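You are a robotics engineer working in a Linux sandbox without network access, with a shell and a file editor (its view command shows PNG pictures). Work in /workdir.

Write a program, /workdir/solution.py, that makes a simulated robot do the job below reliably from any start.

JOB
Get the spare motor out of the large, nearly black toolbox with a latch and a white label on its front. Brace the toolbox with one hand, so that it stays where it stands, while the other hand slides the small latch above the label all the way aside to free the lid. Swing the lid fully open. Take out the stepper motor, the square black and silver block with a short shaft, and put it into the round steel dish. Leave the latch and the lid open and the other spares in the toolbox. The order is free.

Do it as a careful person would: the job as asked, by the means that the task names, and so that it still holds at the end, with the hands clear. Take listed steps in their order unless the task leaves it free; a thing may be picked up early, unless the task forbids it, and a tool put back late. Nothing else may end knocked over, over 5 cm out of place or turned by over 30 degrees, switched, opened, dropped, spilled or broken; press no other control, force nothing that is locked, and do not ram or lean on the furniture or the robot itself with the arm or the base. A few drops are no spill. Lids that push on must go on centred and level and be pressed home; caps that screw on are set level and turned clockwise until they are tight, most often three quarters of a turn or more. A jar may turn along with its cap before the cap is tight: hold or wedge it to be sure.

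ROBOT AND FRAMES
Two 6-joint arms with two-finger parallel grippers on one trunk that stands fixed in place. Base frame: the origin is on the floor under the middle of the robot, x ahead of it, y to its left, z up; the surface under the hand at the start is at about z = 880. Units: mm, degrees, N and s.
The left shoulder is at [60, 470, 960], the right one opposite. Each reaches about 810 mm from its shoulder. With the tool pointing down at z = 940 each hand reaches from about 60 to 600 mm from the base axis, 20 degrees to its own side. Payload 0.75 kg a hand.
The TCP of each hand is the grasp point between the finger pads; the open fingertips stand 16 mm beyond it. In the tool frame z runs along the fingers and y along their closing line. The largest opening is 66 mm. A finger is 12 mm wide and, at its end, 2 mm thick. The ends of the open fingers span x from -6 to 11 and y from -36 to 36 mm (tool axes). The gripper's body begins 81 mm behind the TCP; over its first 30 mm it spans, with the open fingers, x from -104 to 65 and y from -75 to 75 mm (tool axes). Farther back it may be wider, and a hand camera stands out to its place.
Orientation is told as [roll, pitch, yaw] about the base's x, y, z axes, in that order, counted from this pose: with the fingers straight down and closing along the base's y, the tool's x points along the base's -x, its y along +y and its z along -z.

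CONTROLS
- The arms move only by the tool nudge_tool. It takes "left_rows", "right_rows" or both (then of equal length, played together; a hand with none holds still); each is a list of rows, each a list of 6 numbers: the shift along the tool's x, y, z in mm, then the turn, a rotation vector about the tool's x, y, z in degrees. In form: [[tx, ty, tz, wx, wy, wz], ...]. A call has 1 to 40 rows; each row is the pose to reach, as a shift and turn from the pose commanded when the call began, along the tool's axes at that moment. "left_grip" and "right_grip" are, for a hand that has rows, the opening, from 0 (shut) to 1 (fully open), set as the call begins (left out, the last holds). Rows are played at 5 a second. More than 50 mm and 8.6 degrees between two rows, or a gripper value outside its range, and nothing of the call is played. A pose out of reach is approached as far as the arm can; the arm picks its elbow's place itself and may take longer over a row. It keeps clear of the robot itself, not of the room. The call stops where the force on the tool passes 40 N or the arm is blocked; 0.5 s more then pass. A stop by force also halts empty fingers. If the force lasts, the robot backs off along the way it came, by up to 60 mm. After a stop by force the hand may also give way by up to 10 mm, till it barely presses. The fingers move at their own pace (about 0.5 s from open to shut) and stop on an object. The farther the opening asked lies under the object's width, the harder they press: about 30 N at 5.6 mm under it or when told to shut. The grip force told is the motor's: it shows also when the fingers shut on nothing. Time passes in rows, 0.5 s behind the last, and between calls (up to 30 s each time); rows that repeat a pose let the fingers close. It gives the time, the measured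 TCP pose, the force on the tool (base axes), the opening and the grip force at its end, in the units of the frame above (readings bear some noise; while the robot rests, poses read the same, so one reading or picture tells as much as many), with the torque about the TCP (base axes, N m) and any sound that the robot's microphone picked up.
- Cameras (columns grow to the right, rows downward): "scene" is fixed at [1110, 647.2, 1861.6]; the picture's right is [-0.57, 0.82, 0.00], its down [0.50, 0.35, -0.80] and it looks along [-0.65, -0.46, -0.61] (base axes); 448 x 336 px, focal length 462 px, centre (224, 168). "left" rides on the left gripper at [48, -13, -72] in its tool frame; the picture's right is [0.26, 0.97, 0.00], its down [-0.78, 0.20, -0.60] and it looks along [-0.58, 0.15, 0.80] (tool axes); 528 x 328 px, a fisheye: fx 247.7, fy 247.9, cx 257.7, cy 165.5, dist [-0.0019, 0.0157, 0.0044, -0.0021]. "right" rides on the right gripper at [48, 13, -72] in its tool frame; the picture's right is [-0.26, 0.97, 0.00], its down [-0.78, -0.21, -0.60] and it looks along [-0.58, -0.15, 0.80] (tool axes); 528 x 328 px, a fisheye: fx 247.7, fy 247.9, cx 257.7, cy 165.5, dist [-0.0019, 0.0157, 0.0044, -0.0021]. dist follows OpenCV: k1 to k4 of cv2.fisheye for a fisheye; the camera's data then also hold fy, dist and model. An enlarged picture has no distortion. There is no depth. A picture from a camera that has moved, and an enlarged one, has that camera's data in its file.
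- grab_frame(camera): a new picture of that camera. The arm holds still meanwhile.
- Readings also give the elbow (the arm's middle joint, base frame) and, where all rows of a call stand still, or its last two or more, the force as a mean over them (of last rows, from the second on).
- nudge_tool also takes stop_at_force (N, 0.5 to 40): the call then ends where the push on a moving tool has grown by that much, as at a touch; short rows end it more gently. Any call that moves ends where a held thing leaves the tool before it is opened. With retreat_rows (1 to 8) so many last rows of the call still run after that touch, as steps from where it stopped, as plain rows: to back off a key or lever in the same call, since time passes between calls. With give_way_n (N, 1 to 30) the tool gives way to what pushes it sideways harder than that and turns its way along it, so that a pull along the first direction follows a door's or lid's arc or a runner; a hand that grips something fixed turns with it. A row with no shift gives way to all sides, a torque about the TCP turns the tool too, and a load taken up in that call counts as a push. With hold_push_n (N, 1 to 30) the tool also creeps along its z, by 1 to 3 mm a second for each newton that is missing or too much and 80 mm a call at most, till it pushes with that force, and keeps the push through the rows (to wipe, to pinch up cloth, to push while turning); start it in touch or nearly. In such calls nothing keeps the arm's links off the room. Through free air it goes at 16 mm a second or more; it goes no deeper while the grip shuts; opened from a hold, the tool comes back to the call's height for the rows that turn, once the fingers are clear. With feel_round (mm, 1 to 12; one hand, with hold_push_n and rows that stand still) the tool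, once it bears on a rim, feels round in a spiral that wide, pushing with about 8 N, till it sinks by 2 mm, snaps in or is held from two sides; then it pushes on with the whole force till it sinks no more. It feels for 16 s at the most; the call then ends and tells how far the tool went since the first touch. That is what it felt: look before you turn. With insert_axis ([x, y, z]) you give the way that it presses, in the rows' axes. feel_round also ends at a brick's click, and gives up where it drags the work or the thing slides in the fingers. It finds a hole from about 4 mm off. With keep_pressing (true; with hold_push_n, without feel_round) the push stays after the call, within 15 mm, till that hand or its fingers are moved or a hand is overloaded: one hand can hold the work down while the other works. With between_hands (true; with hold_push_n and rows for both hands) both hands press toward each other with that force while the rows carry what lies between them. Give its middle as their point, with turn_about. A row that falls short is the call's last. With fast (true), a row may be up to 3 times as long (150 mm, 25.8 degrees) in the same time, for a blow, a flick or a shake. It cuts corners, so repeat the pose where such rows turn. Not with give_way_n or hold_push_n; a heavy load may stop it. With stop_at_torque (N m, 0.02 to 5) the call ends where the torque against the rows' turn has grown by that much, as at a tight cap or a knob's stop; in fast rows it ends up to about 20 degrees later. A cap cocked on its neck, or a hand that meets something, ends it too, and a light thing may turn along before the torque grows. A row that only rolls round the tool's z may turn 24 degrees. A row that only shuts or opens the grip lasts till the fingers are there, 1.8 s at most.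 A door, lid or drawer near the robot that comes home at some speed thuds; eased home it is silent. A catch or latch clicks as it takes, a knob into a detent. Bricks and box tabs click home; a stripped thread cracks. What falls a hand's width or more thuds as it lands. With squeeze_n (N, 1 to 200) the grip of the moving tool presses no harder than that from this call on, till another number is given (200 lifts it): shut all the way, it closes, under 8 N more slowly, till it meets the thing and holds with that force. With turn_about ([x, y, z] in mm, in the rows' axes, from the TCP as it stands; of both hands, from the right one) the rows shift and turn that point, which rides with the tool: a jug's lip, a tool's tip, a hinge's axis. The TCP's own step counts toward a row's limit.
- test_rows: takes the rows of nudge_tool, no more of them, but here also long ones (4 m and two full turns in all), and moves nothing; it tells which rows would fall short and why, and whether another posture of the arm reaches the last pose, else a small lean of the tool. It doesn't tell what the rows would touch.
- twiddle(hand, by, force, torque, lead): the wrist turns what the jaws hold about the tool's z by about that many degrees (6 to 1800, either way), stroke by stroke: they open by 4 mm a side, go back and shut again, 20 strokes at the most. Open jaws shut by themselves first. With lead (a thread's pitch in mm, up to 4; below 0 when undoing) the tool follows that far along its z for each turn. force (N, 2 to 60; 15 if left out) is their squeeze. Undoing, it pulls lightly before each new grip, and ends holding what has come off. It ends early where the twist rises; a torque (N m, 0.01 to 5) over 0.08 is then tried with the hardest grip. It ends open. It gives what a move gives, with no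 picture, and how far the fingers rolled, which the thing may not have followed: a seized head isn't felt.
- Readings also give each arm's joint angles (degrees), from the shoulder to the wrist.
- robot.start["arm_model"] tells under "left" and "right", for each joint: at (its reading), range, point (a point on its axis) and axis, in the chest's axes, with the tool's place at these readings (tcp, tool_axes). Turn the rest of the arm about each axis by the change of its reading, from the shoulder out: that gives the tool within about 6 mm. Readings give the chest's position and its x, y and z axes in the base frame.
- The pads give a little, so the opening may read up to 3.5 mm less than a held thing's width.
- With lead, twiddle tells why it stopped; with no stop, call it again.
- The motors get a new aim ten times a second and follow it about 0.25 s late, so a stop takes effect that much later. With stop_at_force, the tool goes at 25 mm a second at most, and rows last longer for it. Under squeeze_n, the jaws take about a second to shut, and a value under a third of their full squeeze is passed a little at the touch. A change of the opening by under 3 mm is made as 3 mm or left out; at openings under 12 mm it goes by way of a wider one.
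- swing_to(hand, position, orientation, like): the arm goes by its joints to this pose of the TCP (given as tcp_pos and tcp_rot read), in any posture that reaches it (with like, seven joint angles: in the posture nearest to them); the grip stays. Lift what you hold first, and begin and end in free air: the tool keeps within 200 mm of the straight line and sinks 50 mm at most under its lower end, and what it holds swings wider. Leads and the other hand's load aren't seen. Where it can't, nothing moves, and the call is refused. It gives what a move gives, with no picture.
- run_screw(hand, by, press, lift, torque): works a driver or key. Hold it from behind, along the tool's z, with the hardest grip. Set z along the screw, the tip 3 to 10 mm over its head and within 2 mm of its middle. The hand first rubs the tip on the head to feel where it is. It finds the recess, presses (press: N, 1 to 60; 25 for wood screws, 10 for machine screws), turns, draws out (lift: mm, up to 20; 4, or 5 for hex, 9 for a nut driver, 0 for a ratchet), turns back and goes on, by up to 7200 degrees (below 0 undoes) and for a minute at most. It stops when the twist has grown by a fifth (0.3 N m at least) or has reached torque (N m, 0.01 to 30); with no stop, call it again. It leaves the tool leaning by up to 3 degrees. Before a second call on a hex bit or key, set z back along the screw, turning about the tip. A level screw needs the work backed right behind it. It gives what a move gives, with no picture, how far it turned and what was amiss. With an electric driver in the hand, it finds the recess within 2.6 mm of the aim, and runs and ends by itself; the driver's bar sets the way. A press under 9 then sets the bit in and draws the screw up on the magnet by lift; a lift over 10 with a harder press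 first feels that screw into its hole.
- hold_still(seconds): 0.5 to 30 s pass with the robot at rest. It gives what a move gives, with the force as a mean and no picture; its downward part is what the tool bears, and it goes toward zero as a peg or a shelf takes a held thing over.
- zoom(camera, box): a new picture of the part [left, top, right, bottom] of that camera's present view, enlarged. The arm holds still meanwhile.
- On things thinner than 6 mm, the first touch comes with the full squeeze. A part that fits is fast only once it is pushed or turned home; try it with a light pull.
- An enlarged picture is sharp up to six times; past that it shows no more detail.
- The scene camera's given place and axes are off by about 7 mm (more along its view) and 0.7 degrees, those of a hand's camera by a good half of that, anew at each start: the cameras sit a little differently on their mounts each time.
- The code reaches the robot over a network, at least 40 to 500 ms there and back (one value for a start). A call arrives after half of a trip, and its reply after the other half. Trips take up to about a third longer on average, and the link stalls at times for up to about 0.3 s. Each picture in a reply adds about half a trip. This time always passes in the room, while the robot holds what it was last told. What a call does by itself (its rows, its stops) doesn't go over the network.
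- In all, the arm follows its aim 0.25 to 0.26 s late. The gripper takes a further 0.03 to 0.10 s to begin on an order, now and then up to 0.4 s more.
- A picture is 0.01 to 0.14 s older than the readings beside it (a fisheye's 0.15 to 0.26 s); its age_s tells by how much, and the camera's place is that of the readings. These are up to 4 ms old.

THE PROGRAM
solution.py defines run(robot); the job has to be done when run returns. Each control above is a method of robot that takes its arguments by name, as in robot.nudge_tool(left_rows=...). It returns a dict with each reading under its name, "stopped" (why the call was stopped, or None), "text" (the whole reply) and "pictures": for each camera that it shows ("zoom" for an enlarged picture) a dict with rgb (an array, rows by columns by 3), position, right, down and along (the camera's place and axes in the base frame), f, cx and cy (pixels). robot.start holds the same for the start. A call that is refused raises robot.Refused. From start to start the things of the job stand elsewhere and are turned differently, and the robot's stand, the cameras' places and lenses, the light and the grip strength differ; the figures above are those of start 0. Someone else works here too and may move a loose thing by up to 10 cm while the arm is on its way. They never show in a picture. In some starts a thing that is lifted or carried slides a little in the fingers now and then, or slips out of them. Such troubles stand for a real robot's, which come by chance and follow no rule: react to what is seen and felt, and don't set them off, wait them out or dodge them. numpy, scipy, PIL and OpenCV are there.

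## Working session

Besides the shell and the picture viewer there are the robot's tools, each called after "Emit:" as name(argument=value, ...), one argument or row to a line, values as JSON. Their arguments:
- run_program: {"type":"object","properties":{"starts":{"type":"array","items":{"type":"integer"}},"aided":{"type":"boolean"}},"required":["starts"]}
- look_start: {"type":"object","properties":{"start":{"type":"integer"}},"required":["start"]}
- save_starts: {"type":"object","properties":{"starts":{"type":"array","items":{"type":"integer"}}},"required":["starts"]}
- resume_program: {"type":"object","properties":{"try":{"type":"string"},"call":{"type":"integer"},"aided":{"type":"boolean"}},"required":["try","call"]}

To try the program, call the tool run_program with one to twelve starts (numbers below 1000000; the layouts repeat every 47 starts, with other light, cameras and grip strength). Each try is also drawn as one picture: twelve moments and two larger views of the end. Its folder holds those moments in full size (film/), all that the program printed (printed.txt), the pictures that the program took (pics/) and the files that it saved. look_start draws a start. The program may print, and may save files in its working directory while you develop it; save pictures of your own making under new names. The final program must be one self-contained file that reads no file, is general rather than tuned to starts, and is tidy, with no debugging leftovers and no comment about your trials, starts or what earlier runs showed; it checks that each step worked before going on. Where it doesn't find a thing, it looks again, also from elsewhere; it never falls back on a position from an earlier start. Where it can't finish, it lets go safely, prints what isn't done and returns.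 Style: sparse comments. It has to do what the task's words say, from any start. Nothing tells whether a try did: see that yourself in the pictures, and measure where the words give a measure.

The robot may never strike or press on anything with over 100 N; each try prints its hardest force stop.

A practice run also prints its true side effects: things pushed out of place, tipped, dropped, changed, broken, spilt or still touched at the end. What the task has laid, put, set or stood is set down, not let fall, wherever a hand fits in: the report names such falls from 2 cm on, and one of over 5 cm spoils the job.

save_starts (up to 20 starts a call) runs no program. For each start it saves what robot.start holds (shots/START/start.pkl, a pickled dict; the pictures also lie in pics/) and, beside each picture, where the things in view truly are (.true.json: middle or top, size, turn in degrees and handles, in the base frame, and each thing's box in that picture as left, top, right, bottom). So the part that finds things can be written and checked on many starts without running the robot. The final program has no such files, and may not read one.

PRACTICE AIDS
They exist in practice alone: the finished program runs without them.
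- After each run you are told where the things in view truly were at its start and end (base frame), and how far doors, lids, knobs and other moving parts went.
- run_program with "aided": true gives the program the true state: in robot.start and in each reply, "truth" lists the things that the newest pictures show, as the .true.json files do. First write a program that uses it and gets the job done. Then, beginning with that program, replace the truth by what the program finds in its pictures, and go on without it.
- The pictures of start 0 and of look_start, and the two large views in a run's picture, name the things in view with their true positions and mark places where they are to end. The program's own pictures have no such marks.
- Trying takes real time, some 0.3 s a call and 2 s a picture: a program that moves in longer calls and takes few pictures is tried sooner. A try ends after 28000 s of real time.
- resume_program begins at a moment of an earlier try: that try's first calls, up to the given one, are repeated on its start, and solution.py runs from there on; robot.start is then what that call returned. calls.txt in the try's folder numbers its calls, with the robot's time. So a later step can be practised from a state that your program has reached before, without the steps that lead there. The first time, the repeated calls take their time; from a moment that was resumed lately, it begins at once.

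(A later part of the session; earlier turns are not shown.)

```bash
cd /workdir && sed -n 1,560p solution.py
```

```text
"""Open the toolbox and put its stepper motor into the steel dish. Units: mm, degrees, N."""
import contextlib
import functools
import heapq
import itertools
import math

import cv2
import numpy as np
from scipy.optimize import least_squares
from scipy.spatial.transform import Rotation

TABLE = 880.0
X, Y, Z = np.eye(3)


class Failed(Exception):
    pass


class Stopped(Failed):
    pass


class Lost(Failed):
    pass


class NoWay(Failed):
    pass


# ---------------------------------------------------------------- geometry

def unit(v):
    v = np.asarray(v, float)
    return v / np.linalg.norm(v, axis=-1, keepdims=True)


def turn(rotvec):
    return cv2.Rodrigues(np.radians(np.asarray(rotvec, float)))[0]


def rotvec(R):
    return Rotation.from_matrix(R).as_rotvec(degrees=True)


def pose(R=np.eye(3), p=(0, 0, 0)):
    T = np.eye(4)
    T[:3, :3], T[:3, 3] = R, p
    return T


def flat_pose(x, y, yaw, z=TABLE):
    return pose(turn(yaw * Z), (x, y, z))


def yaw_of(T):
    return math.degrees(math.atan2(T[1, 0], T[0, 0]))


def wrap(angle, period=360):
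    return (angle + period / 2) % period - period / 2


def inv(T):
    return pose(T[:3, :3].T, -T[:3, :3].T @ T[:3, 3])


def apply(T, points):
    return np.asarray(points, float) @ T[:3, :3].T + T[:3, 3]


def shifted(T, shift):
    return pose(T[:3, :3], T[:3, 3] + shift)


def blend(A, B, t):
    R = turn(t * rotvec(B[:3, :3] @ A[:3, :3].T)) @ A[:3, :3]
    return pose(R, (1 - t) * A[:3, 3] + t * B[:3, 3])


def gap(A, B):
    return np.linalg.norm(A[:3, 3] - B[:3, 3]), np.linalg.norm(rotvec(A[:3, :3].T @ B[:3, :3]))


def heading(azimuth):
    return np.array([math.cos(math.radians(azimuth)), math.sin(math.radians(azimuth)), 0.0])


def aimed(azimuth, dip, roll=0.0):
    """Tool axes for fingers that point along an azimuth, dipped below level; at roll 0 they close level."""
    return turn(azimuth * Z) @ turn((90 + dip) * Y) @ turn(roll * Z)


def placed(R, tool_point, at):
    return pose(R, np.asarray(at, float) - R @ tool_point)


def grid(*axes):
    return np.array(list(itertools.product(*axes)), float)


def corners(low, high):
    return grid(*zip(low, high))


def block(T, low, high):
    """An obstacle: a cuboid in the frame T."""
    low, high = np.asarray(low, float), np.asarray(high, float)
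    return inv(T @ pose(p=(low + high) / 2)), (high - low) / 2


def grown(blocks, by):
    return [(frame, half + by) for frame, half in blocks]


def distances(points, blocks):
    points, least = np.ascontiguousarray(np.transpose(points)), np.full(len(points), np.inf)
    for frame, half in blocks:
        d = np.abs(frame[:3, :3] @ points + frame[:3, 3:]) - half[:, None]
        least = np.minimum(least, np.sqrt(np.square(np.maximum(d, 0)).sum(0)) + np.minimum(d.max(0), 0))
    return least


def cheapest_way(start, end, toll, cell=30.0):
    """Points from start to end, found on a grid; toll(point) is the cost of a millimetre there, 1 or more."""
    toll_at = functools.lru_cache(None)(lambda node: toll(start + cell * np.array(node)))
    steps = [step for step in itertools.product((-1, 0, 1), repeat=3) if any(step)]
    queue, reached = [(0.0, 0.0, ((0, 0, 0),))], set()
    while queue and len(reached) < 900:
        _, spent, way = heapq.heappop(queue)
        if way[-1] in reached:
            continue
        reached.add(way[-1])
        if np.linalg.norm(start + cell * np.array(way[-1]) - end) < cell:
            return np.r_[start + cell * np.array(way[:-1]), [end]]
        for step in steps:
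            node = tuple(a + b for a, b in zip(way[-1], step))
            cost = math.inf if node in reached else spent + cell * math.hypot(*step) * toll_at(node)
            if cost < math.inf:
                heapq.heappush(queue, (cost + 2 * math.dist(start + cell * np.array(node), end), cost, (*way, node)))
    return None


def along_way(points, count):
    """So many points along a line, closer together at its ends."""
    covered = np.r_[0, np.cumsum(np.linalg.norm(np.diff(points, axis=0), axis=1))]
    t = np.arange(1, count + 1) / count
    return np.column_stack([np.interp(covered[-1] * t * t * (3 - 2 * t), covered, axis) for axis in points.T])


def blocked(eye, points, blocks, beyond=np.inf):
    """Whether the rays from the eye through these points meet a block; beyond=1 ends them at the points."""
    hit = np.zeros(len(points), bool)
    for frame, half in blocks:
        start = apply(frame, eye)
        way = apply(frame, points) - start + 1e-9
        ends = np.stack([(-half - start) / way, (half - start) / way])
        hit |= np.maximum(ends.min(0).max(1), 0) < np.minimum(ends.max(0).min(1), beyond)
    return hit

# ---------------------------------------------------------------- arms

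UPPER_ARM, UPPER_BEND, FOREARM, HAND = math.hypot(60, 300), math.atan2(60, 300), 300.0, 200.0
JOINT_LOW = np.array([-175, -104, 2, -175, -105, -175.0])
JOINT_HIGH = np.array([175, 70, 178, 175, 126, 175.0])
FRICTION = np.array([0.16, 1.05, 0.46, 0.18, 0.27, 0.18])
STIFFNESS = np.array([2.8, 3.8, 6.5, 0.9, 1.8, 0.15])  # N m a degree
WOBBLE = np.array([0.15, 0.3, 0.2, 0.3, 0.3, 0.4])
TOOL_DOWN = np.diag([-1.0, 1.0, -1.0])
OPEN, STRETCHED = 66.0, 52.0


def rot_z(a):
    c, s = math.cos(a), math.sin(a)
    return np.array([[c, -s, 0], [s, c, 0], [0, 0, 1]])


def rot_y(a):
    c, s = math.cos(a), math.sin(a)
    return np.array([[c, 0, s], [0, 1, 0], [-s, 0, c]])


def awkward(q):
    """Cost of a posture: near a joint's limit, a stretched elbow or a straight wrist."""
    if q is None:
        return math.inf
    room = np.minimum(q - JOINT_LOW, JOINT_HIGH - q).min()
    if room < 6 or q[2] < 26 or q[4] < 11:
        return math.inf
    overs = (20 - room) / 10, (58 - q[2]) / 14, (41 - q[2]) / 3.5, (35 - q[4]) / 12, (abs(q[3]) - 110) / 40
    return sum(max(0.0, over) ** 2 for over in overs)


class Linkage:
    """Kinematics of one arm; side is 1 for the right arm and -1 for its mirror image."""

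    def __init__(self, side):
        self.side = side
        self.shoulder = np.array([60.0, -470.0 * side, 960.0])

    def links(self, q):
        q = np.radians(q)
        waist = rot_z(self.side * q[0])
        elbow = self.shoulder + UPPER_ARM * (waist @ rot_y(q[1] + UPPER_BEND))[:, 2]
        fore = waist @ rot_y(q[1] + q[2])
        wrist = elbow + FOREARM * fore[:, 2]
        R = fore @ rot_z(self.side * q[3]) @ rot_y(q[4]) @ rot_z(self.side * q[5])
        return elbow, wrist, pose(R, wrist + HAND * R[:, 2])

    def fk(self, q):
        return self.links(q)[2]

    def ik(self, T, near=None):
        """Joint angles for a tool pose, elbow up, or None where it is too far."""
        w = T[:3, 3] - HAND * T[:3, 2] - self.shoulder
        c = (w @ w - UPPER_ARM ** 2 - FOREARM ** 2) / (2 * UPPER_ARM * FOREARM)
        if abs(c) > 1:
            return None
        waist, bend = math.atan2(w[1], w[0]), math.acos(c)
        lean = math.atan2(math.hypot(w[0], w[1]), w[2]) - math.atan2(FOREARM * math.sin(bend), UPPER_ARM + FOREARM * c)
        M = (rot_z(waist) @ rot_y(lean + bend)).T @ T[:3, :3]
        pitch = math.acos(max(-1, min(1, M[2, 2])))
        both = [np.degrees([self.side * waist, lean - UPPER_BEND, bend + UPPER_BEND,
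                            self.side * math.atan2(k * M[1, 2], k * M[0, 2]), k * pitch,
                            self.side * math.atan2(k * M[2, 1], -k * M[2, 0])]) for k in (1, -1)]
        return both[0] if near is None else min(both, key=lambda q: np.abs(wrap(q - near)[3:5]).sum())

    def bearing(self, point):
        return math.degrees(math.atan2(point[1] - self.shoulder[1], point[0] - self.shoulder[0]))

    def sag(self, q):
        """How far each joint hangs from its command, friction aside."""
        elbow, wrist, T = self.links(q)
        out = heading(self.side * q[0])
        e, w, t = (out @ (p - self.shoulder) / 1000 for p in (elbow, wrist, T[:3, 3]))
        return np.array([0, 3.6 * e + 1.2 * (t - w) + 0.82, 0.3, 0, 0.7 * (t - w), 0])

    def levers(self, q, point):
        """Metres that this point of the tool moves for a radian of each joint."""
        at = apply(self.fk(q), point)
        return np.array([apply(self.fk(q + d), point) - at for d in 0.01 * np.eye(6)]) / math.radians(0.01) / 1000

    def give(self, q, point):
        """Degrees that each joint gives way for a newton at this point of the tool."""
        return self.levers(q, point) / STIFFNESS[:, None]


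class Arm(Linkage):
    """One arm, steered in true coordinates, with its sag and joint friction allowed for."""

    def __init__(self, robot, name):
        super().__init__(1 if name == "right" else -1)
        self.robot, self.name, self.partner = robot, name, None
        self.bias, self.friction, self.lead = np.zeros(6), FRICTION.copy(), np.zeros(6)
        self.error_place, self.error_turn = np.eye(4), np.eye(3)
        self.read(robot.start)
        self.aim = self.reading
        self.opening, self.pressing = OPEN, False

    def read(self, reply):
        R = Rotation.from_euler("xyz", reply[self.name + "_tcp_rot"], degrees=True).as_matrix() @ TOOL_DOWN
        self.reading = pose(R, reply[self.name + "_tcp_pos"])
        joints = np.delete(np.array(reply[self.name + "_joint angles"], float), 2)
        q = self.ik(self.reading, joints)
        self.q = joints if q is None or np.abs(q - joints).max() > 3 else q
        self.width = reply[self.name + "_width"]
        self.force = np.array(reply[self.name + "_ft_force"], float)

    @property
    def tool(self):
        return self.as_true(self.reading)

    @property
    def swivelling(self):
        return not self.lead[1:3].any()

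    def locate(self, tool):
        """Take the tool's true pose from a picture. A part of its error in heading is the whole arm's, and turns its moves."""
        self.error_turn = tool[:3, :3] @ self.reading[:3, :3].T
        self.error_place = placed(turn(rotvec(self.error_turn) * (0.25, 0.25, 0.6)), self.reading[:3, 3], tool[:3, 3])

    def as_true(self, T):
        return pose(self.error_turn @ T[:3, :3], apply(self.error_place, T[:3, 3]))

    def as_read(self, T):
        return pose(self.error_turn.T @ T[:3, :3], (T[:3, 3] - self.error_place[:3, 3]) @ self.error_place[:3, :3])

    def posture(self, T):
        return self.ik(self.as_read(T))

    def effort(self, poses):
        postures = [self.posture(T) for T in poses]
        worst = max(map(awkward, postures))
        return worst if worst == math.inf or np.abs(np.diff(postures, axis=0)).max(initial=0) < 150 else math.inf

    def eased(self, T, pivot):
        """The pose, leant back toward the shoulder about a point as far as the arm needs."""
        axis = np.cross(heading(self.bearing(pivot)), Z)
        leant = {angle: placed(turn(angle * axis), pivot, pivot) @ T for angle in range(0, 41, 4)}
        return leant[min(leant, key=lambda angle: self.effort([leant[angle]]) + (angle / 9) ** 2)]

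    def felt(self, point, direction):
        """How hard this point of the tool pushes along a direction, from how far the joints are held back."""
        held = wrap(self.ik(self.aim, self.q) - self.q) + self.sag(self.q) - self.bias - self.lead * self.friction
        give = self.give(self.q, point) @ direction / WOBBLE * (self.lead != 0)
        return give @ (held / WOBBLE) / (give @ give)

    def play(self, aims, **options):
        """Send commanded poses as rows."""
        for first in range(0, len(aims), 40):
            part = aims[first:first + 40]
            steps = [inv(self.aim) @ T for T in part]
            rows = [[float(v) for v in (*S[:3, 3], *rotvec(S[:3, :3]))] for S in steps]
            reply = self.robot.nudge_tool(**{self.name + "_rows": rows, self.name + "_grip": self.opening / OPEN}, **options)
            self.read(reply)
            self.partner.read(reply)
            self.aim = part[-1]
            if reply["stopped"]:
                self.aim, self.partner.aim = self.reading, self.partner.reading
                raise Stopped(reply["stopped"])

    def send(self, path):
        """Command these joint positions, one a row where a row can take it."""
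        aims, last = [], self.aim
        for q in path:
            T = self.fk(np.clip(q, np.maximum(JOINT_LOW, [-180, -180, 17, -180, -180, -180]) + 1, JOINT_HIGH - 1))
            far, angle = gap(last, T)
            n = int(max(far / 48, angle / 8.2)) + 1
            aims += [blend(last, T, (k + 1) / n) for k in range(n)]
            last = T
        self.play(aims)

    def hold(self, q, load=0):
        self.lead = np.zeros(6)
        self.send([q - self.sag(q) + self.bias + load] * 2)

    def drive(self, path, load=None, resumes=2):
        """Follow joint positions, leading each joint by its friction.
        In touch with something, a load is given; in free air, the miss at the end corrects the model.
        A stretched arm reads its own friction as a large force, so it goes on after such a stop."""
        led, first = [], self.q
        for before, q in zip([first, *path], path):
            self.lead = np.clip(self.lead + (q - before) / 0.06, -1, 1)
            led.append(q - self.sag(q) + self.lead * self.friction + self.bias + (0 if load is None else load))
        try:
            self.send(led)
        except Stopped as stop:
            if not resumes or self.q[2] > STRETCHED or self.partner.pressing or "force" not in str(stop):
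                raise
            return self.drive(path[np.abs(path - self.q).max(1).argmin():], load, resumes - 1)
        if load is None:
            miss = np.clip(path[-1] - self.q, -1, 1)
            telling = (np.abs(self.lead) == 1) & ((miss * self.lead > 0) | ((self.q - first) * self.lead > 0.1))
            self.bias = np.clip(self.bias + 0.5 * miss * telling, -2, 2)
            self.friction = np.clip(self.friction + 0.2 * miss * telling * self.lead, 0.5 * FRICTION, 1.5 * FRICTION)

    def line(self, targets, pace):
        """Joint positions along straight lines through true poses; pace is mm a row."""
        path, last, q = [], self.reading, self.q
        for target in targets:
            target = self.as_read(target)
            far, angle = gap(last, target)
            n = int(max(far / pace, angle / min(6.0, pace / 2))) + 1
            for k in range(n):
                q = self.ik(blend(last, target, (k + 1) / n), q)
                if q is None or (q < JOINT_LOW).any() or (q > JOINT_HIGH).any():
                    raise NoWay(f"the {self.name} hand cannot reach")
                path.append(q)
            last = target
        return path

    def move(self, *targets, pace=15.0, load=None):
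        self.drive(self.line(targets, pace), load)

    def swivel(self, point, target, load):
        """Move a point of the tool a little way by waist and wrist alone.
        Shoulder and elbow are left to their friction, which in motion makes up most of the force reading."""
        light = np.array([1, 0, 0, 1, 1, 0])
        kept = self.ik(self.aim, self.q) - self.lead * self.friction
        levers = 1000 * np.radians(self.levers(self.q, point)) * light[:, None]
        step = levers @ np.linalg.solve(levers.T @ levers + 0.1 * np.eye(3), apply(self.as_read(target), point) - apply(self.reading, point))
        step /= max(1.0, np.abs(step).max() / 1.5)
        self.lead = light * np.clip(self.lead + step / 0.06, -1, 1)
        self.send([np.where(light, self.q + step - self.sag(self.q) + self.lead * self.friction + self.bias + load, kept)])

    def settle(self, target, within=1.5, pace=15.0):
        """Move through free air, and correct until the reading is on the target."""
        for _ in range(4):
            self.move(target, pace=pace)
            if gap(self.tool, target)[0] < within:
                break

    def touch_down(self, target, spare):
        """Sink in short steps, from above the target to at most so far below it, until something bears the tool."""
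        self.move(shifted(target, 24 * Z))
        self.move(shifted(target, 12 * Z), pace=6)
        heights = [self.tool[2, 3]]
        for rise in np.arange(8, -spare - 8, -4):
            self.move(shifted(target, rise * Z), pace=5, load=0)
            heights.append(self.tool[2, 3])
            if len(heights) > 2 and heights[-3] - heights[-1] < 3 and heights[-1] - target[2, 3] - rise > 5:
                return True
        return False

    def grip(self, opening, rows=3, **options):
        self.opening = opening
        self.play([self.aim] * rows, **options)

# ---------------------------------------------------------------- pictures

def camera_pose(picture):
    axes = np.column_stack([picture["right"], picture["down"], picture["along"]])
    return pose(Rotation.from_matrix(axes).as_matrix(), picture["position"])


def pixel(picture, points):
    """Where points in the camera's own frame fall in its whole picture, fisheye or not."""
    p = np.asarray(points, float)
    off = np.hypot(p[..., 0], p[..., 1]) + 1e-9
    scale = np.arctan2(off, p[..., 2]) / off if picture.get("model") == "fisheye" else 1 / np.maximum(p[..., 2], 1)
    return p[..., :2] * (picture["f"] * scale)[..., None] + (picture["cx"], picture["cy"])


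def ramp(value, low, high):
    return np.clip((value - low) / (high - low), 0, 1)


class View:
    """A picture without distortion, and the pose of the camera that took it."""

    def __init__(self, picture, camera):
        self.rgb = np.asarray(picture["rgb"]).astype(np.float32)
        self.f, self.centre = picture["f"], np.array([picture["cx"], picture["cy"]]) - 0.5
        self.camera = camera
        self.size = np.array(self.rgb.shape[1::-1])
        self.light = cv2.GaussianBlur(self.rgb.mean(2), (0, 0), 0.8)
        self.tone = np.log(self.light + 12)
        soft = cv2.GaussianBlur(self.rgb, (0, 0), 1.2) + 8
        self.warmth = np.log(soft[..., 0] / soft[..., 2])
        self.hidden = np.zeros(self.light.shape, np.uint8)

    def project(self, points):
        p = (np.asarray(points, float) - self.camera[:3, 3]) @ self.camera[:3, :3]
        return self.centre + self.f * p[..., :2] / np.maximum(p[..., 2:], 1)

    def rays(self, uv):
        d = (np.asarray(uv, float) - self.centre) / self.f
        return np.concatenate([d, np.ones_like(d[..., :1])], -1) @ self.camera[:3, :3].T

    def on_level(self, uv, height):
        d = self.rays(uv)
        return self.camera[:3, 3] + d * (height - self.camera[2, 3]) / d[..., 2:]

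    def scale(self, point):
        """Pixels to a millimetre at this point."""
        return self.f / max((point - self.camera[:3, 3]) @ self.camera[:3, 2], 1)

    def sample(self, image, uv):
        flat = np.asarray(uv, np.float32).reshape(-1, 2)
        padded = np.resize(flat, (-(-len(flat) // 1024), 1024, 2))
        values = cv2.remap(image, padded, None, cv2.INTER_LINEAR, borderMode=cv2.BORDER_REPLICATE)
        return values.ravel()[:len(flat)].reshape(np.shape(uv)[:-1])

    def at(self, image, points, unseen):
        """What an image of this view holds at points in the room."""
        uv = self.project(points)
        return np.where(self.shows(uv), self.sample(image, uv), unseen)

    def against_wood(self):
        """Tone and warmth, counted from those of the bare table: the warm, bright part of the picture."""
        seen = self.hidden == 0
        tone, warmth = self.tone[seen], self.warmth[seen]
        bright = tone > np.percentile(tone, 97) - 0.6
        bare = bright & (warmth >= np.percentile(warmth[bright], 85) - 0.12)
        return self.tone - np.median(tone[bare]), self.warmth - np.median(warmth[bare])

    def woody(self):
        tone, warmth = self.against_wood
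        return ramp(warmth, -0.2, -0.08) * ramp(tone, -0.8, -0.5)

    def glow(self):
        """Brightness, with what is greyer than wood toned down."""
        return self.light * np.exp(np.clip(self.against_wood[1], -0.4, 0))

    def silver(self):
        """Brightness, with what is greyer than wood toned up."""
        return self.light * np.exp(-2.5 * np.clip(self.against_wood[1], -0.25, 0.05))

    def shows(self, uv):
        return ((uv > 1) & (uv < self.size - 2)).all(-1) & (self.sample(self.hidden, uv) == 0)

    def hide(self, points, margin=0):
        """Leave out what lies behind the convex hull of these points."""
        hull = cv2.convexHull(np.clip(self.project(points), -9000, 9000).round().astype(np.int32))
        cv2.fillConvexPoly(self.hidden, hull, 255)
        if margin:
            cv2.polylines(self.hidden, [hull], True, 255, 2 * int(margin))

    def normals(self, edges):
        """Picture points of model edges, and unit normals toward their brighter side."""
        uv = self.project(edges[:, 0])
        along = unit(self.project(edges[:, 0] + edges[:, 1]) - uv + 1e-9)
        normal = np.stack([-along[:, 1], along[:, 0]], -1)
        side = ((self.project(edges[:, 0] + edges[:, 2]) - uv) * normal).sum(-1)
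        return uv, normal * np.where(side < 0, -1, 1)[:, None]

    def match(self, edges, reach, contrast, cue):
        """Look across each edge for a step up in the image named by cue; "relief" takes a step either way.
        Gives points, normals and which were found."""
        uv, normal = self.normals(edges)
        offsets = np.arange(-reach - 2, reach + 2.1, 0.5)
        lines = uv[:, None] + offsets[:, None] * normal[:, None]
        profile = self.sample(self.light if cue == "relief" else getattr(self, cue), lines)
        step = profile[:, 6:] - profile[:, :-6]
        step = np.abs(step) if cue == "relief" else step
        offsets, rows = offsets[3:-3], np.arange(len(uv))
        relative = step / ((profile[:, 6:] + profile[:, :-6]) / 2 + 12)
        weight = self.shows(lines[:, 3:-3]) * (1 - 0.4 * (offsets / (reach + 1)) ** 2)
        k = 1 + np.argmax((np.sqrt(np.maximum(step, 0) * np.maximum(relative, 0)) * weight)[:, 1:-1], 1)
        a, b, c = step[rows, k - 1], step[rows, k], step[rows, k + 1]
        at = offsets[k] + 0.25 * np.clip((a - c) / np.minimum(a - 2 * b + c, -1e-6), -2, 2)
        found = (relative[rows, k] > contrast) & self.shows(uv) & (weight[rows, k] > 0)
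        return uv + at[:, None] * normal, normal, found


def edge(a, b, brighter, count):
    """Samples of a straight edge: rows of point, direction and the way to its brighter side."""
    a, b = np.asarray(a, float), np.asarray(b, float)
    t = (np.arange(count) + 1.0)[:, None] / (count + 1)
    return np.stack([a + t * (b - a), np.tile(unit(b - a), (count, 1)), np.tile(unit(brighter), (count, 1))], 1)


def outline(points, counts):
    """Edges of a flat polygon that is brighter than what is around it."""
    middle = np.mean(points, 0)
    return np.concatenate([edge(a, b, middle - (a + b) / 2, n) for a, b, n in zip(points, np.roll(points, -1, 0), counts)])


def circle(radius, height, count):
    out = np.array([heading(a) for a in np.linspace(0, 360, count, endpoint=False)])
    return np.stack([radius * out + height * Z, np.cross(Z, out), out], 1)


def cuboid_edges(low, high, spacing):
    """The twelve edges of a dark cuboid."""
    middle = np.add(low, high) / 2
    return np.concatenate([edge(a, b, np.sign((a + b) / 2 - middle), max(1, round(np.abs(b - a).max() / spacing)))
                           for a, b in itertools.combinations(corners(low, high), 2) if np.count_nonzero(a - b) == 1])


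def moved(T, edges):
    out = edges @ T[:3, :3].T
    out[:, 0] += T[:3, 3]
    return out
```

```bash
cd /workdir && sed -n 560,1130p solution.py
```

```text
    return out


def on_steps(view, edges, contrast, within, cue):
    """For each edge, whether it shows and whether it lies on a step in the picture."""
    target, _, found = view.match(edges, round(2 * within), contrast, cue)
    uv = view.project(edges[:, 0])
    return view.shows(uv), found & (np.linalg.norm(target - uv, axis=1) < within)


def fit_edges(view, model, x, spread, reaches, contrast, within=1.5, cue="light"):
    """Fit the parameters of model(x) -> edges to the picture; spread is how far each may be from zero.
    Gives the parameters, and which edges show and which fit."""
    x, prior = np.array(x, float), np.diag(1 / np.square(spread))
    for reach in reaches:
        target, normal, found = view.match(model(x), max(2, round(reach)), contrast, cue)
        if found.sum() < 6:
            break

        def misses(x):
            return ((view.project(model(x)[:, 0]) - target) * normal).sum(1)[found]

        for leeway in (0.9, 0.6, 0.4, 0.3):
            r = misses(x)
            J = np.stack([(misses(x + d) - r) / 0.01 for d in 0.01 * np.eye(len(x))], 1)
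            w = 1 / (1 + (r / max(0.6, leeway * reach)) ** 2) ** 2 / max(1, reach / 3) ** 2
            x -= np.linalg.solve(J.T @ (w[:, None] * J) + prior, J.T @ (w * r) + prior @ x)
    return x, *on_steps(view, model(x), contrast, within, cue)


def share(shown, good):
    return good.sum() / (shown.sum() + 0.3 * (~shown).sum() + 1)


def nudged(T, x):
    """A pose shifted by x[:3] and turned by x[3:] about its own origin."""
    return pose(turn(x[3:6]) @ T[:3, :3], T[:3, 3] + x[:3])


# ---------------------------------------------------------------- hands

TIP_X, TIP_Z = 3.75, 16.0
TIP = np.array([TIP_X, 0, TIP_Z])
HAND_PARTS = (((-22, -75, -103), (22, 75, -72)), ((-32, -75, -101), (32, 75, -88)), ((-110, -25, -140), (-35, 25, -96)),
              ((38, -23, -92), (65, 23, -72)), ((-35, -35, -215), (35, 35, -103)))
LINK_RADIUS = 40.0
PARKED = np.array([0, -19, 91, 0, 109, 0.0])


def finger_section(back, side, opening=OPEN):
    """Corners of a finger's cross-section, so far behind its tip."""
    low, high = -1.3 - 0.339 * back, 8.8 + 0.205 * back + 0.4 * min(max(back - 50, 0), 20)
    inner, outer = opening / 2 + 0.09 * back, opening / 2 + min(1.6 + 0.424 * back, 27)
    return np.array([[x, side * y, TIP_Z - back] for x, y in ((low, inner), (high, inner), (high, outer), (low, outer))])


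def finger_outline():
    parts = []
    for side in (-1, 1):
        tip, base = finger_section(0, side), finger_section(24, side)
        parts += [edge(tip[0], base[0], -X, 14), edge(tip[0], tip[1], Z, 10), edge(tip[2], base[2], X, 14)]
    return np.concatenate(parts)


def finger_hulls(opening):
    return [np.r_[finger_section(a, side, opening), finger_section(b, side, opening)]
            for side in (-1, 1) for a, b in ((0, 50), (50, 70), (70, 80))]


@functools.lru_cache(None)
def hand_points(opening):
    points = [finger_section(back, side, opening) for side in (-1, 1) for back in range(0, 89, 4)]
    for low, high in HAND_PARTS:
        lattice = grid(*(np.linspace(a, b, int((b - a) / 18) + 2) for a, b in zip(low, high)))
        points.append(lattice[((lattice == low) | (lattice == high)).any(1)])
    return np.concatenate(points)


class Hand(Arm):
    """An arm with its gripper's shape and its camera."""

    def __init__(self, robot, name):
        super().__init__(robot, name)
        self.lens = robot.start["pictures"][name]
        self.camera = self.mount = inv(self.reading) @ camera_pose(self.lens)
        self.calibrated, self.cargo = False, np.zeros((0, 3))
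        free = np.zeros(self.lens["rgb"].shape[:2], np.uint8)
        free[1:-1, 20:-20] = 255
        for hull in finger_hulls(OPEN):
            between = np.concatenate([a + t * (hull - a) for a in hull for t in (0, 0.5)])
            cv2.fillConvexPoly(free, cv2.convexHull(pixel(self.lens, apply(inv(self.camera), between)).astype(np.int32)), 0)
        self.field = cv2.distanceTransform(free, cv2.DIST_L2, 3)

    def blocks(self, q=None):
        """The arm as obstacles."""
        elbow, wrist, T = self.links(self.q if q is None else q)
        T, r = self.as_true(T), LINK_RADIUS
        reach = self.opening / 2
        parts = [block(T, low, high) for low, high in HAND_PARTS]
        parts += [block(T, (-14, -reach - 16, -20), (16, reach + 16, 16)), block(T, (-28, -reach - 27, -72), (31, reach + 27, -20))]
        for a, b in ((self.shoulder, elbow), (elbow, wrist)):
            along = unit(b - a)
            across = unit(np.cross(along, Z + 1e-3 * X))
            parts.append(block(pose(np.column_stack([along, across, np.cross(along, across)]), a), (-r, -r, -r), (310 + r, r, r)))
        return parts

    def clearance(self, q, obstacles, opening=None, behind=None):
        """Least distance from the obstacles and the table of the arm and its cargo, or of what lies behind the tips."""
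        elbow, wrist, T = self.links(q)
        points = np.r_[hand_points(round(self.opening if opening is None else opening)), self.cargo]
        points = apply(self.as_true(T), points if behind is None else points[points[:, 2] < TIP_Z - behind])
        spine = elbow + np.linspace(0, 1, 9)[:, None] * (wrist - elbow)
        points, radius = np.r_[points, spine], np.r_[np.zeros(len(points)), np.full(len(spine), LINK_RADIUS)]
        return (np.minimum(distances(points, obstacles), points[:, 2] - TABLE) - radius).min()

    def room(self, poses, obstacles, opening=None, behind=None):
        return min(self.clearance(self.posture(T), obstacles, opening, behind) for T in poses)

    def swing(self, a, b, pace):
        """Joint positions from a to b, eased at both ends."""
        far = sum(gap(self.fk(a + t * (b - a)), self.fk(a + (t + 0.25) * (b - a)))[0] for t in (0, 0.25, 0.5, 0.75))
        n = int(1.5 * max(far, 6 * np.abs(b - a).max()) / pace) + 2
        return [a + (b - a) * t * t * (3 - 2 * t) for t in np.arange(1, n + 1) / n]

    def routes(self, start, goal):
        """Lists of postures to go by: none, raised ones, the parked one, and last some drawn by lot."""
        up, lot = np.array([0, -1, 0.25, 0, 0, 0]), np.random.default_rng(0)
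        for a, b in sorted(itertools.product((0, 12, 25, 45), repeat=2), key=sum):
            yield [start + a * up] * (a > 0) + [goal + b * up] * (b > 0)
        for a in (12, 25):
            yield [start + a * up, PARKED, goal + a * up]
        for _ in range(25):
            yield [np.clip(q + lot.uniform((-15, -45, -15, 0, -20, 0), (15, 0, 25, 0, 20, 0)), JOINT_LOW + 20, JOINT_HIGH - 5) for q in (start, goal)]

    def travel(self, goal, obstacles, pace=40.0):
        """Go to a posture through free air. Near its ends, a path need only have about as much room as they have."""
        ends = [(self.clearance(q, obstacles), self.fk(q)[:3, 3]) for q in (self.q, goal)]
        best, to_beat = None, 10
        for k, route in enumerate(self.routes(self.q, goal)):
            stops = [self.q, *route, goal]
            path = [q for a, b in zip(stops, stops[1:]) for q in self.swing(a, b, pace)]
            rooms, tips = np.array([self.clearance(q, obstacles) for q in path]), np.array([self.fk(q)[:3, 3] for q in path])
            needed = np.min([room - 2 + 0.2 * np.linalg.norm(tips - tip, axis=1) for room, tip in ends], 0)
            room = (rooms + np.maximum(0, 18 - needed))[rooms < needed].min(initial=50)
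            if room > to_beat:
                best, to_beat = path, room + 4
            if to_beat > (48 if k < 17 else 22):
                break
        if best is None:
            raise NoWay(f"the {self.name} hand finds no free way")
        self.drive(best)

    def hide_from(self, view):
        for frame, half in self.blocks():
            points = apply(inv(frame), corners(-half, half))
            if (apply(inv(view.camera), points)[:, 2] > 20).all():
                view.hide(points)

    def sees(self, tool, points):
        """How far inside the camera's free field, in pixels, the points lie with the tool at this pose."""
        uv = pixel(self.lens, apply(inv(tool @ self.camera), points))
        u, v = np.clip(uv, 0, np.array(self.field.shape[::-1]) - 1).astype(int).T
        return self.field[v, u].min(0)

    def look(self, points, margin=0.15, hide=True):
        """An enlarged picture of these points."""
        uv = pixel(self.lens, apply(inv(self.tool @ self.camera), points))
        size = np.array(self.lens["rgb"].shape[1::-1])
        middle, half = (uv.max(0) + uv.min(0)) / 2, np.maximum(np.ptp(uv, axis=0) * (0.5 + margin), 44)
        low = np.clip(middle - half, 0, size - 88)
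        high = np.clip(middle + half, low + 88, size)
        reply = self.robot.zoom(camera=self.name, box=[float(v) for v in (*low, *high)])
        picture = reply["pictures"]["zoom"]
        self.reading = camera_pose(picture) @ inv(self.mount)
        self.q = self.ik(self.reading, self.q)
        view = View(picture, self.tool @ self.camera)
        for hull in (finger_hulls(self.width) + [self.cargo] * bool(len(self.cargo))) * hide:
            view.hide(apply(self.tool, hull), 3 + view.f / 150)
        return view

    def look_around(self):
        return self.look(apply(self.tool @ self.camera, [[-200, -70, 100], [200, 70, 100]]), 0)

    def calibrate(self):
        """Find where the camera sits on its mount from the open fingertips, seen against the table."""
        outline = finger_outline()
        view = self.look(apply(self.tool, outline[:, 0]), 0.2, hide=False)
        view.camera = self.camera
        uv, normal = view.normals(outline)
        guesses = grid(range(-10, 11), range(-10, 11), range(-10, 11, 2)) @ self.camera[:3, :3].T
        uv = view.project(outline[::2, 0] - guesses[:, None])
        step = view.sample(view.tone, uv + 4 * normal[::2]) - view.sample(view.tone, uv - 4 * normal[::2])
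        start = np.r_[guesses[np.clip(step, -0.3, 0.6).sum(1).argmax()], 0, 0, 0]
        x, _, good = fit_edges(view, lambda x: moved(self.camera @ inv(nudged(self.camera, x)), outline),
                               start, [5, 5, 5, 0.1, 0.1, 0.1], (8, 4, 2), 0.3)
        if good.reshape(2, -1).mean(1).min() > 0.85:
            self.camera, self.calibrated = nudged(self.camera, x), True


# ---------------------------------------------------------------- the toolbox (x along it, front toward -y)

BODY = ((-115, -63, 0), (115, 67, 88))
LID = ((-115, -63, 88), (115, 67, 105))
LID_OUTLINE = ((-115, -63, 88), (115, 67, 98))
WALLS = (((-115, -63, 0), (-112, 67, 88)), ((112, -63, 0), (115, 67, 88)), ((-115, -63, 0), (115, -60, 88)),
         ((-115, 64, 0), (115, 67, 88)), ((-7, -63, 0), (-3, 67, 66)))
FLOOR = 3.0
FITTINGS = ((-86, -78, 73), (37, -63, 96))
HINGE = np.array([0, 69.6, 88])
LABEL = np.array([[-35, -63.2, 53.6], [35, -63.2, 53.6], [35, -63.2, 33.6], [-35, -63.2, 33.6]])
RIDGE_HALF, LATCH_TRAVEL, LID_OPEN = 2.2, 26.0, 96.0
BENCH = grid(np.arange(180, 760, 12), np.arange(-450, 560, 12), [TABLE])
BACKDROP = [block(pose(), low, (1200, y, z)) for low, y, z in  # the printer's open door, the printer, low clutter
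            (((650, -900, TABLE), -285, 1260), ((780, -900, TABLE), 100, 1300), ((715, -900, TABLE), 700, 945))]
REVERSED = flat_pose(0, 4, 180, 0)


def near(T, reach, step=12):
    offsets = grid(np.arange(-reach, reach + 1, step), np.arange(-reach, reach + 1, step), [0])
    return (*T[:2, 3], TABLE) + offsets[np.linalg.norm(offsets, axis=1) <= reach + step / 2]


def lid_pose(angle):
    return placed(turn(-angle * X), HINGE, HINGE)


def box_edges(lid, spacing):
    return np.r_[cuboid_edges(*BODY, spacing), moved(lid_pose(lid), cuboid_edges(*LID_OUTLINE, spacing))]


def box_corners(lid):
    return np.r_[corners(*BODY), apply(lid_pose(lid), corners(*LID))]


def silhouette(view, box, lid):
    edges = box_edges(lid, 9)
    solids = [block(np.eye(4), *BODY), block(lid_pose(lid), *LID_OUTLINE)]
    return edges[~blocked(apply(inv(box), view.camera[:3, 3]), edges[:, 0] + 1.5 * edges[:, 2], solids)]


def search_box(view, lid, places, yaws):
    """The likeliest poses of a dark shape like the toolbox, best first."""
    tone = view.against_wood[0]
    unlike = np.maximum(view.woody, ramp(tone, -0.3, 0))
    edges = box_edges(lid, 55) if lid else cuboid_edges(BODY[0], LID_OUTLINE[1], 45)
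    core = grid(np.linspace(-90, 90, 5), (-38, 0, 42), (30, 70))
    places = places[view.at(unlike, places + 50 * Z, 0) < 0.8]
    found = []
    for yaw in yaws * bool(len(places)):
        R = turn(yaw * Z)
        inside, outside, middle = (view.at(unlike, places[:, None] + points @ R.T, unseen) for points, unseen in
                                   ((edges[:, 0] - 11 * edges[:, 2], 0.1), (edges[:, 0] + 13 * edges[:, 2], 0), (core, 0.2)))
        score = (outside * (1 - inside)).mean(1) - 0.8 * inside.mean(1) - 0.5 * middle.mean(1)
        found += [(score[k], flat_pose(*places[k, :2], yaw)) for k in np.argsort(-score)[:3]]
    best = []
    for _, box in sorted(found, key=lambda item: -item[0]):
        if all(gap(box, other)[0] > 40 or abs(wrap(yaw_of(box) - yaw_of(other), 180)) > 25 for other in best):
            best.append(box)
    return best[:3]


def fit_box(view, box, lid):
    """Fit the toolbox's outline. Gives the share of the outline that is seen and fits, and the pose."""
    middle = pose(p=(0, 0, 60))
    start, x, scale = box @ middle, np.zeros(6), view.scale(box[:3, 3])
    for reaches in ((28, 20), (14, 9), (6, 4)):
        edges = moved(inv(middle), silhouette(view, nudged(start, x) @ inv(middle), lid))
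        x, shown, good = fit_edges(view, lambda x: moved(nudged(start, x), edges), x, [40, 40, 20, 1.2, 1.2, 10],
                                   scale * np.array(reaches), 0.18, max(1.5, 3 * scale), "glow")
    return share(shown, good), nudged(start, x) @ inv(middle)


def box_evidence(view, box, lid):
    """How much of the outline lies on a step from dark to bright, less what has wood on its inside."""
    edges = moved(box, silhouette(view, box, lid))
    good = on_steps(view, edges, 0.18, max(1.5, 3 * view.scale(box[:3, 3])), "glow")[1]
    return good.sum() - 2 * view.at(view.woody, edges[:, 0] - 7 * edges[:, 2], 0).sum()


def fit_body(view, box, lid, pivot):
    """Fit the outline of the open toolbox's body, given the true height of a point in it."""
    start, x, scale = pose(box[:3, :3], pivot), np.zeros(6), view.scale(pivot)
    solids, edges = [block(box, *BODY), block(box @ lid_pose(lid), *LID)], moved(box, cuboid_edges(*BODY, 4))
    clear = [~blocked(view.camera[:3, 3], edges[:, 0] + d * edges[:, 2], solids) for d in (1.5, 7)]
    edges = moved(inv(start), edges[clear[0] & clear[1]])
    x, shown, good = fit_edges(view, lambda x: moved(nudged(start, x), edges), x, [12, 12, 0.05, 0.12, 0.12, 4],
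                               scale * np.array([13, 9, 5, 3, 2]), 0.18, max(1.5, 1.5 * scale), "glow")
    return good.sum() / (shown.sum() + 8), nudged(start, x) @ inv(start) @ box


def find_box(view, lid, places, yaws):
    fits = [fit_box(view, box, lid) for box in search_box(view, lid, places, list(yaws))]
    return max(fits, key=lambda fit: fit[0], default=(0.0, None))


def levelled(view, seen):
    """A thing's pose on the table, with the camera turned so that the thing stands level."""
    seen = placed(turn(np.degrees(np.cross(seen[:3, 2], Z))), view.camera[:3, 3], view.camera[:3, 3]) @ seen
    return flat_pose(*seen[:2, 3], yaw_of(seen))


def label_evidence(view, box):
    """Above zero where the label is seen in its place, below where it should be and is not."""
    middle = apply(box, LABEL.mean(0))
    on, beside = (view.at(view.tone, apply(box, grid(xs, [-63], (40, 44, 48))), np.nan)
                  for xs in (np.arange(-24, 25, 8), (-85, -70, -55, 55, 70, 85)))
    if unit(view.camera[:3, 3] - middle) @ -box[:3, 1] < 0.25 or np.isnan(on).mean() > 0.3 or np.isnan(beside).mean() > 0.6:
        return 0.0
    return np.nanpercentile(on, 70) - np.nanmedian(beside) - 0.55


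def find_label(view, box):
    """The toolbox's pose as its label shows it, or None."""
    want = view.project(apply(box, LABEL))
    area = cv2.contourArea(want.astype(np.float32))
    low, high = np.percentile(view.tone, [10, 99.5])
    quads = []
    for level in (0.3, 0.45, 0.6, 0.75, 0.88):
        bright = ((view.tone > low + level * (high - low)) & (view.hidden == 0)).astype(np.uint8)
        for contour in cv2.findContours(bright, cv2.RETR_LIST, cv2.CHAIN_APPROX_SIMPLE)[0]:
            hull = cv2.convexHull(contour)
            if len(hull) >= 4 and 0.4 * area < cv2.contourArea(contour) < 2.5 * area:
                quad = cv2.approxPolyN(hull, 4).reshape(-1, 2).astype(float)
                quads += [np.roll(q, k, 0) for q in (quad, quad[::-1]) for k in range(4) if len(q) == 4]
    quads.sort(key=lambda q: np.abs(q - q.mean(0) - want + want.mean(0)).mean())
    middle = LABEL.mean(0)
    label, shape = box @ pose(p=middle), LABEL - middle
    edges = outline(shape, (24, 12, 24, 12))
    starts = [least_squares(lambda x: np.r_[(view.project(apply(nudged(label, x), shape)) - quad).ravel(), x[3:] / 3], np.zeros(6)).x
              for quad in quads[:4]]
    for x, reaches in [(x, (6, 3, 2)) for x in starts] + [(np.zeros(6), (24, 12, 6, 3, 2))]:
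        x, shown, good = fit_edges(view, lambda x: moved(nudged(label, x), edges), x, [200, 200, 200, 8, 8, 8], reaches, 0.25)
        if good.sum() > 0.88 * shown.sum() and min(side.sum() for side in np.split(good, (24, 36, 60))) >= 3:
            return nudged(label, x) @ pose(p=-middle)
    return None


def latch_scores(view, box, offsets):
    def at(image, points):
        return view.at(image, apply(box, offsets[:, None, None] * X + points), np.nan)

    score = 0
    for x, y, low, high in ((-11, -73.5, 74, 94), (11, -73.5, 74, 94), (-11, -69.5, 78, 91), (-2.2, -73.5, 76, 90), (-2.2, -78.5, 76, 90),
                            (2.2, -78.5, 76, 90)):
        line = grid([x], [y], np.arange(low, high))
        aside = 1.5 * X / np.linalg.norm(np.diff(view.project(apply(box, [line[0], line[0] + X])), axis=0))
        score += np.minimum(np.abs(np.nan_to_num(at(view.tone, line + aside) - at(view.tone, line - aside)).mean(1)), 0.2)
    for z in (73, 94.5):
        line = grid(np.arange(-10, 11), [-73.5], [z])
        score += np.minimum(np.abs(np.nan_to_num(at(view.tone, line + 1.5 * Z) - at(view.tone, line - 1.5 * Z))), 0.25).mean(1)
    face = at(view.tone / 2 - 2 * view.warmth, np.r_[grid(np.arange(-10, 11), [-73.5], np.arange(75, 96, 2)), grid([-11], [-72, -71], np.arange(75, 95))])
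    return score + np.nan_to_num(np.clip(face - np.nanmedian(face), -0.3, 0.3)).mean(1)


def latch_offset(view, box):
    """How far the latch stands aside, from the edges of its paler, bluer plate and of its thumb ridge."""
    offsets = np.arange(-2, LATCH_TRAVEL + 3, 0.25)
    return offsets[latch_scores(view, box, offsets).argmax()]


# ---------------------------------------------------------------- the dish

DISH_RADIUS, DISH_HEIGHT, DISH_FLOOR = 75.0, 42.0, 11.0


def search_rim(view, place):
    """The place near this one where the dish's rim meets the most contrast."""
    spots, rim = np.concatenate([near(pose(p=place), 30, 3) + dz * Z for dz in (-11, 0, 11)]), circle(DISH_RADIUS, DISH_HEIGHT, 48)
    aside = max(2.5, 1.5 / view.scale(place)) * rim[:, 2]
    tone, warmth = (view.at(image, spots[:, None] + rim[:, 0] + aside, np.nan) - view.at(image, spots[:, None] + rim[:, 0] - aside, np.nan)
                    for image in (view.tone, view.warmth))
    return spots[np.nan_to_num(np.clip(np.abs(tone) + 2 * warmth, 0, 0.4), nan=0.15).mean(1).argmax()]


def find_dish(view, places):
    """A grey round thing with the dish's rim. Gives the share of the rim that fits, and the dish's place."""
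    tone, warmth = view.against_wood
    steel = ramp(-warmth, 0.06, 0.22) * ramp(tone, -1.0, -0.6)
    inside = np.concatenate([circle(r, DISH_HEIGHT, n)[:, 0] for r, n in ((20, 6), (42, 12), (62, 18))])
    around = circle(DISH_RADIUS + 17, DISH_HEIGHT, 24)[:, 0]
    score = view.at(steel, places[:, None] + inside, 0.3).mean(1) - view.at(steel, places[:, None] + around, 0.2).mean(1)
    rim, fits = circle(DISH_RADIUS - 0.5, DISH_HEIGHT, 72), [(0.0, None)]
    for _ in range(4):
        place = places[score.argmax()]
        if score.max() < 0.22:
            break
        score[np.linalg.norm(places - place, axis=1) < 45] = 0
        scale = view.scale(place)
        for start, reaches in ((pose(p=place), (14, 8, 4, 2)), (pose(p=search_rim(view, place)), (6, 4, 2))):
            x, shown, good = fit_edges(view, lambda x: moved(nudged(start, x), rim), np.zeros(6), [40, 40, 6, 1, 1, 0.1],
                                       scale * np.array(reaches), 0.08, max(1.5, 2.5 * scale), "relief")
            fits.append((share(shown, good), nudged(start, x)))
    return max(fits, key=lambda fit: fit[0])


# ---------------------------------------------------------------- the motor (origin in its face, z along its shaft)

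MOTOR = ((-17.5, -17.5, -36), (17.5, 17.5, 0))
MOTOR_BLACK = ((-17, -17, -35.8), (17, 17, -7))
MOTOR_HULL = np.r_[corners(*MOTOR), [[0, 0, 22]]]
MOTOR_MIDDLE = np.array([0, 0, -18.0])


def face_edges(count):
    return np.concatenate([moved(pose(turn(a * Z)), edge((17.7, -15, 0), (17.7, 15, 0), -X, count)) for a in (0, 90, 180, 270)])


def side_edges(long, short):
    """What shines on a lying motor: the upper side of its cap, and its shaft."""
    cap = outline(np.array([[-16.5, 17.5, 0], [16.5, 17.5, 0], [16.5, 17.5, -7], [-16.5, 17.5, -7]]), (long, short) * 2)
    return np.concatenate([cap, *(edge((2.5 * k, 0, 6), (2.5 * k, 0, 22), -k * X, long) for k in (-1, 1))])


def peaks(scores, places, yaws, period, count):
    """Poses at the highest of the scores by yaw and place, kept apart."""
    for _ in range(count):
        i, k = np.unravel_index(scores.argmax(), scores.shape)
        yield pose(turn(yaws[i] * Z), places[k])
        far = np.linalg.norm(places - places[k], axis=1)
        scores -= 0.15 * (far < 14) + 9 * np.outer(np.abs(wrap(yaws - yaws[i], period)) < 14, far < 5)


def search_silver(view, places, edges, period):
    """The likeliest poses at these places of a silver shape, given by five edge samples for each of its sides."""
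    shine, yaws, scores = np.log(view.silver + 12), np.arange(0, period, 9), []
    for yaw in yaws:
        inside, outside = (view.at(shine, places[:, None] + (edges[:, 0] + d * edges[:, 2]) @ turn(yaw * Z).T, np.nan) for d in (3, -3))
        sides = np.nan_to_num(np.clip(inside - outside, -0.3, 0.6), nan=0.15).reshape(len(places), -1, 5).mean(2)
        scores.append(sides.mean(1) + sides.min(1))
    return list(peaks(np.array(scores), places, yaws, period, 10))


def fit_face(view, face):
    edges, scale = face_edges(16), view.scale(face[:3, 3])
    x, shown, good = fit_edges(view, lambda x: moved(nudged(face, x), edges), np.zeros(6), [12, 12, 12, 1.0, 1.0, 8],
                               scale * np.array([4, 2.5, 1.2, 0.8]), 0.15, max(1.5, 0.5 * scale), "silver")
    face = nudged(face, x)
    tones = view.at(view.light, apply(face, np.r_[0.55 * edges[:, 0], 0.8 * edges[:, 0]]), -1)
    return share(shown, good) * ramp(np.percentile(tones[tones >= min(tones.max(), 0)], 80), 25, 55), face


def tilt_of(motor):
    return math.degrees(math.acos(np.clip(motor[2, 2], -1, 1)))


def lying(motor):
    return tilt_of(motor) > 15


def leaning(motor):
    return lying(motor) and abs(tilt_of(motor) - 90) > 6


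def resting(middle, yaw, tilt):
    """The motor's pose, tipped so far from upright, with its middle here."""
    return placed(turn(yaw * Z) @ turn(tilt * X), MOTOR_MIDDLE, middle)


def black_outlines(view, motor):
    """Two outlines of a lying motor's black part: all of it, and its upper side alone, as the others may mirror the table."""
    eye, edges = apply(inv(motor), view.camera[:3, 3]), cuboid_edges(*MOTOR_BLACK, 3)
    capped, upper = edges[:, 0, 2] == MOTOR_BLACK[1][2], edges[:, 0, 1] == MOTOR_BLACK[1][1]
    beside = edges[:, 0] + 1.5 * edges[:, 2]
    shown, outer = ~blocked(eye, beside, [block(np.eye(4), *MOTOR)], 1), ~blocked(eye, beside, [block(np.eye(4), *MOTOR_BLACK)])
    edges[capped, 2] = Z
    return edges[shown & (capped | outer)], edges[upper] * [[1, 1, 1], [1, 1, 1], [1, 0, 1]]


def fit_side(view, motor, edges):
    """Fit an outline of a lying motor; the fit counts for less without the silver cap at its end."""
    middle, scale, slack = pose(p=MOTOR_MIDDLE), view.scale(motor[:3, 3]), 12 if leaning(motor) else 0.5
    start, edges = motor @ middle, moved(inv(middle), edges)
    x, shown, good = fit_edges(view, lambda x: moved(nudged(start, x), edges), np.zeros(6), [15, 15, 4, slack, slack, 8],
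                               scale * np.array([9, 5, 2.5, 1.5]), 0.18, max(1.5, 1.2 * scale))
    motor = nudged(start, x) @ inv(middle)
    cap, black, behind = (np.log(np.median(view.at(view.silver, apply(motor, grid(range(-12, 13, 3), [17], [z])), 0)) + 12)
                          for z in (-3.5, -20, -39.5))
    return share(shown, good) * (0.6 + 0.4 * ramp(cap - behind, 0, 0.15)) * ramp(cap - black, 0.1, 0.4), motor


def dark_patches(view, middles):
    """The places where a small dark block best stands out from a bright ground."""
    dark = ramp(-view.against_wood[0], 0.45, 0.9)
    inside, around = (view.at(dark, middles[:, None] + circle(r, 17, 16)[:, 0], unseen).mean(1) for r, unseen in ((12, 0), (32, 0.3)))
    return [spot[:3, 3] for spot in peaks((inside - around)[None], middles, np.zeros(1), 360, 4)]


def middle_height(tilt):
    return 18 * (abs(math.cos(math.radians(tilt))) + math.sin(math.radians(tilt)))


def find_standing(view, floors, expected):
    """The motor upright at one of these places. Gives the share of its face's outline that fits, and its pose."""
    return max((fit_face(view, face) for face in search_silver(view, floors + 36 * Z, face_edges(5), 90) + expected), key=lambda fit: fit[0])


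def fit_cap(view, motor):
    """Fit the cap and the shaft of a lying motor."""
    edges, scale = side_edges(12, 3), view.scale(motor[:3, 3])
    edges = edges[~blocked(apply(inv(motor), view.camera[:3, 3]), edges[:, 0] + Y, [block(np.eye(4), *MOTOR)], 1)]
    x, shown, good = fit_edges(view, lambda x: moved(nudged(motor, x), edges), np.zeros(6), [12, 12, 4, 2, 2, 8],
                               scale * np.array([3, 2, 1.2, 0.8]), 0.15, max(1.5, 0.8 * scale), "silver")
    motor = nudged(motor, x)
    cap, black = (np.log(np.median(view.at(view.silver, apply(motor, grid(range(-12, 13, 3), [17], [z])), 0)) + 12) for z in (-3.5, -20))
    return share(shown, good) * ramp(cap - black, 0.1, 0.4), motor


def find_lying_in_box(view, floors, expected):
    """On the toolbox's dark floor, only the silver parts of a lying motor show."""
    lain = resting(np.zeros(3), 0, 90)
    motors = [middle @ lain for middle in search_silver(view, floors + 18 * Z, moved(lain, side_edges(5, 5)), 360)]
    return max((fit_cap(view, motor) for motor in motors + expected), key=lambda fit: fit[0])


def find_lying(view, floors, yaws, tilt):
    motors = [resting(middle, yaw, tilt) for middle in dark_patches(view, floors + middle_height(tilt) * Z) for yaw in yaws]
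    return max((fit_side(view, motor, edges) for motor in motors for edges in black_outlines(view, motor)), key=lambda fit: fit[0])


def find_in_box(view, floors):
    """A lying motor's upper side is square too, so a fair fit of cap and shaft goes before one of the face."""
    upright, on_side = find_standing(view, floors, []), find_lying_in_box(view, floors, [])
    return on_side if on_side[0] > max(0.6, upright[0] - 0.15) else upright


def find_in_open(view, floors):
    """The motor on the table or in the dish: upright, on a side, or leaning against the dish's wall."""
    quality, motor = find_standing(view, floors, [])
    bright = np.median(view.at(view.against_wood[0], apply(motor, 0.7 * face_edges(5)[:, 0]), 0)) > -0.5
    fits, unboxed, dished = [(quality * bright, motor)], floors[:, 2] != TABLE + FLOOR, floors[:, 2] == TABLE + DISH_FLOOR
    for where, tilt, doubt in ((unboxed, 90, 0.08), (dished, 65, 0.14), (dished, 35, 0.16)):
        if where.any():
            quality, motor = find_lying(view, floors[where], range(0, 360, 15), tilt)
            fits.append((quality - doubt, motor))
    return max(fits, key=lambda fit: fit[0])


def find_again(view, floors, motor, boxed):
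    """The motor in the stance that it is known to have."""
    if not lying(motor):
        return find_standing(view, floors, [motor])
    if boxed:
        return find_lying_in_box(view, floors, [motor])
    return find_lying(view, floors, yaw_of(motor) + np.array([-8, 0, 8]), tilt_of(motor))


# ---------------------------------------------------------------- the bench

BOX_LOOKOUTS = ((250, 270, 45), (200, 340, 30), (250, 230, 62), (330, 330, 50))  # camera x, y to its own side, azimuth
DISH_LOOKOUTS = ((220, 340, 0), (200, 230, 30), (330, 330, 50))


def tight(room, least, ample):
    return math.inf if room < least else 4 * max(0.0, (ample - room) / (ample - least)) ** 2


def least_costly(options, extra):
    """Of (cost, plan) pairs, the one whose cost and further cost, dearer to reckon, sum least."""
    best = (math.inf, None)
    for cost, plan in sorted(options, key=lambda option: option[0]):
        if cost >= best[0]:
            break
        best = min(best, (cost + extra(plan), plan), key=lambda option: option[0])
    return best


class Bench:
    """Both hands, and what is known of the things before them."""

    def __init__(self, robot):
        self.robot = robot
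```

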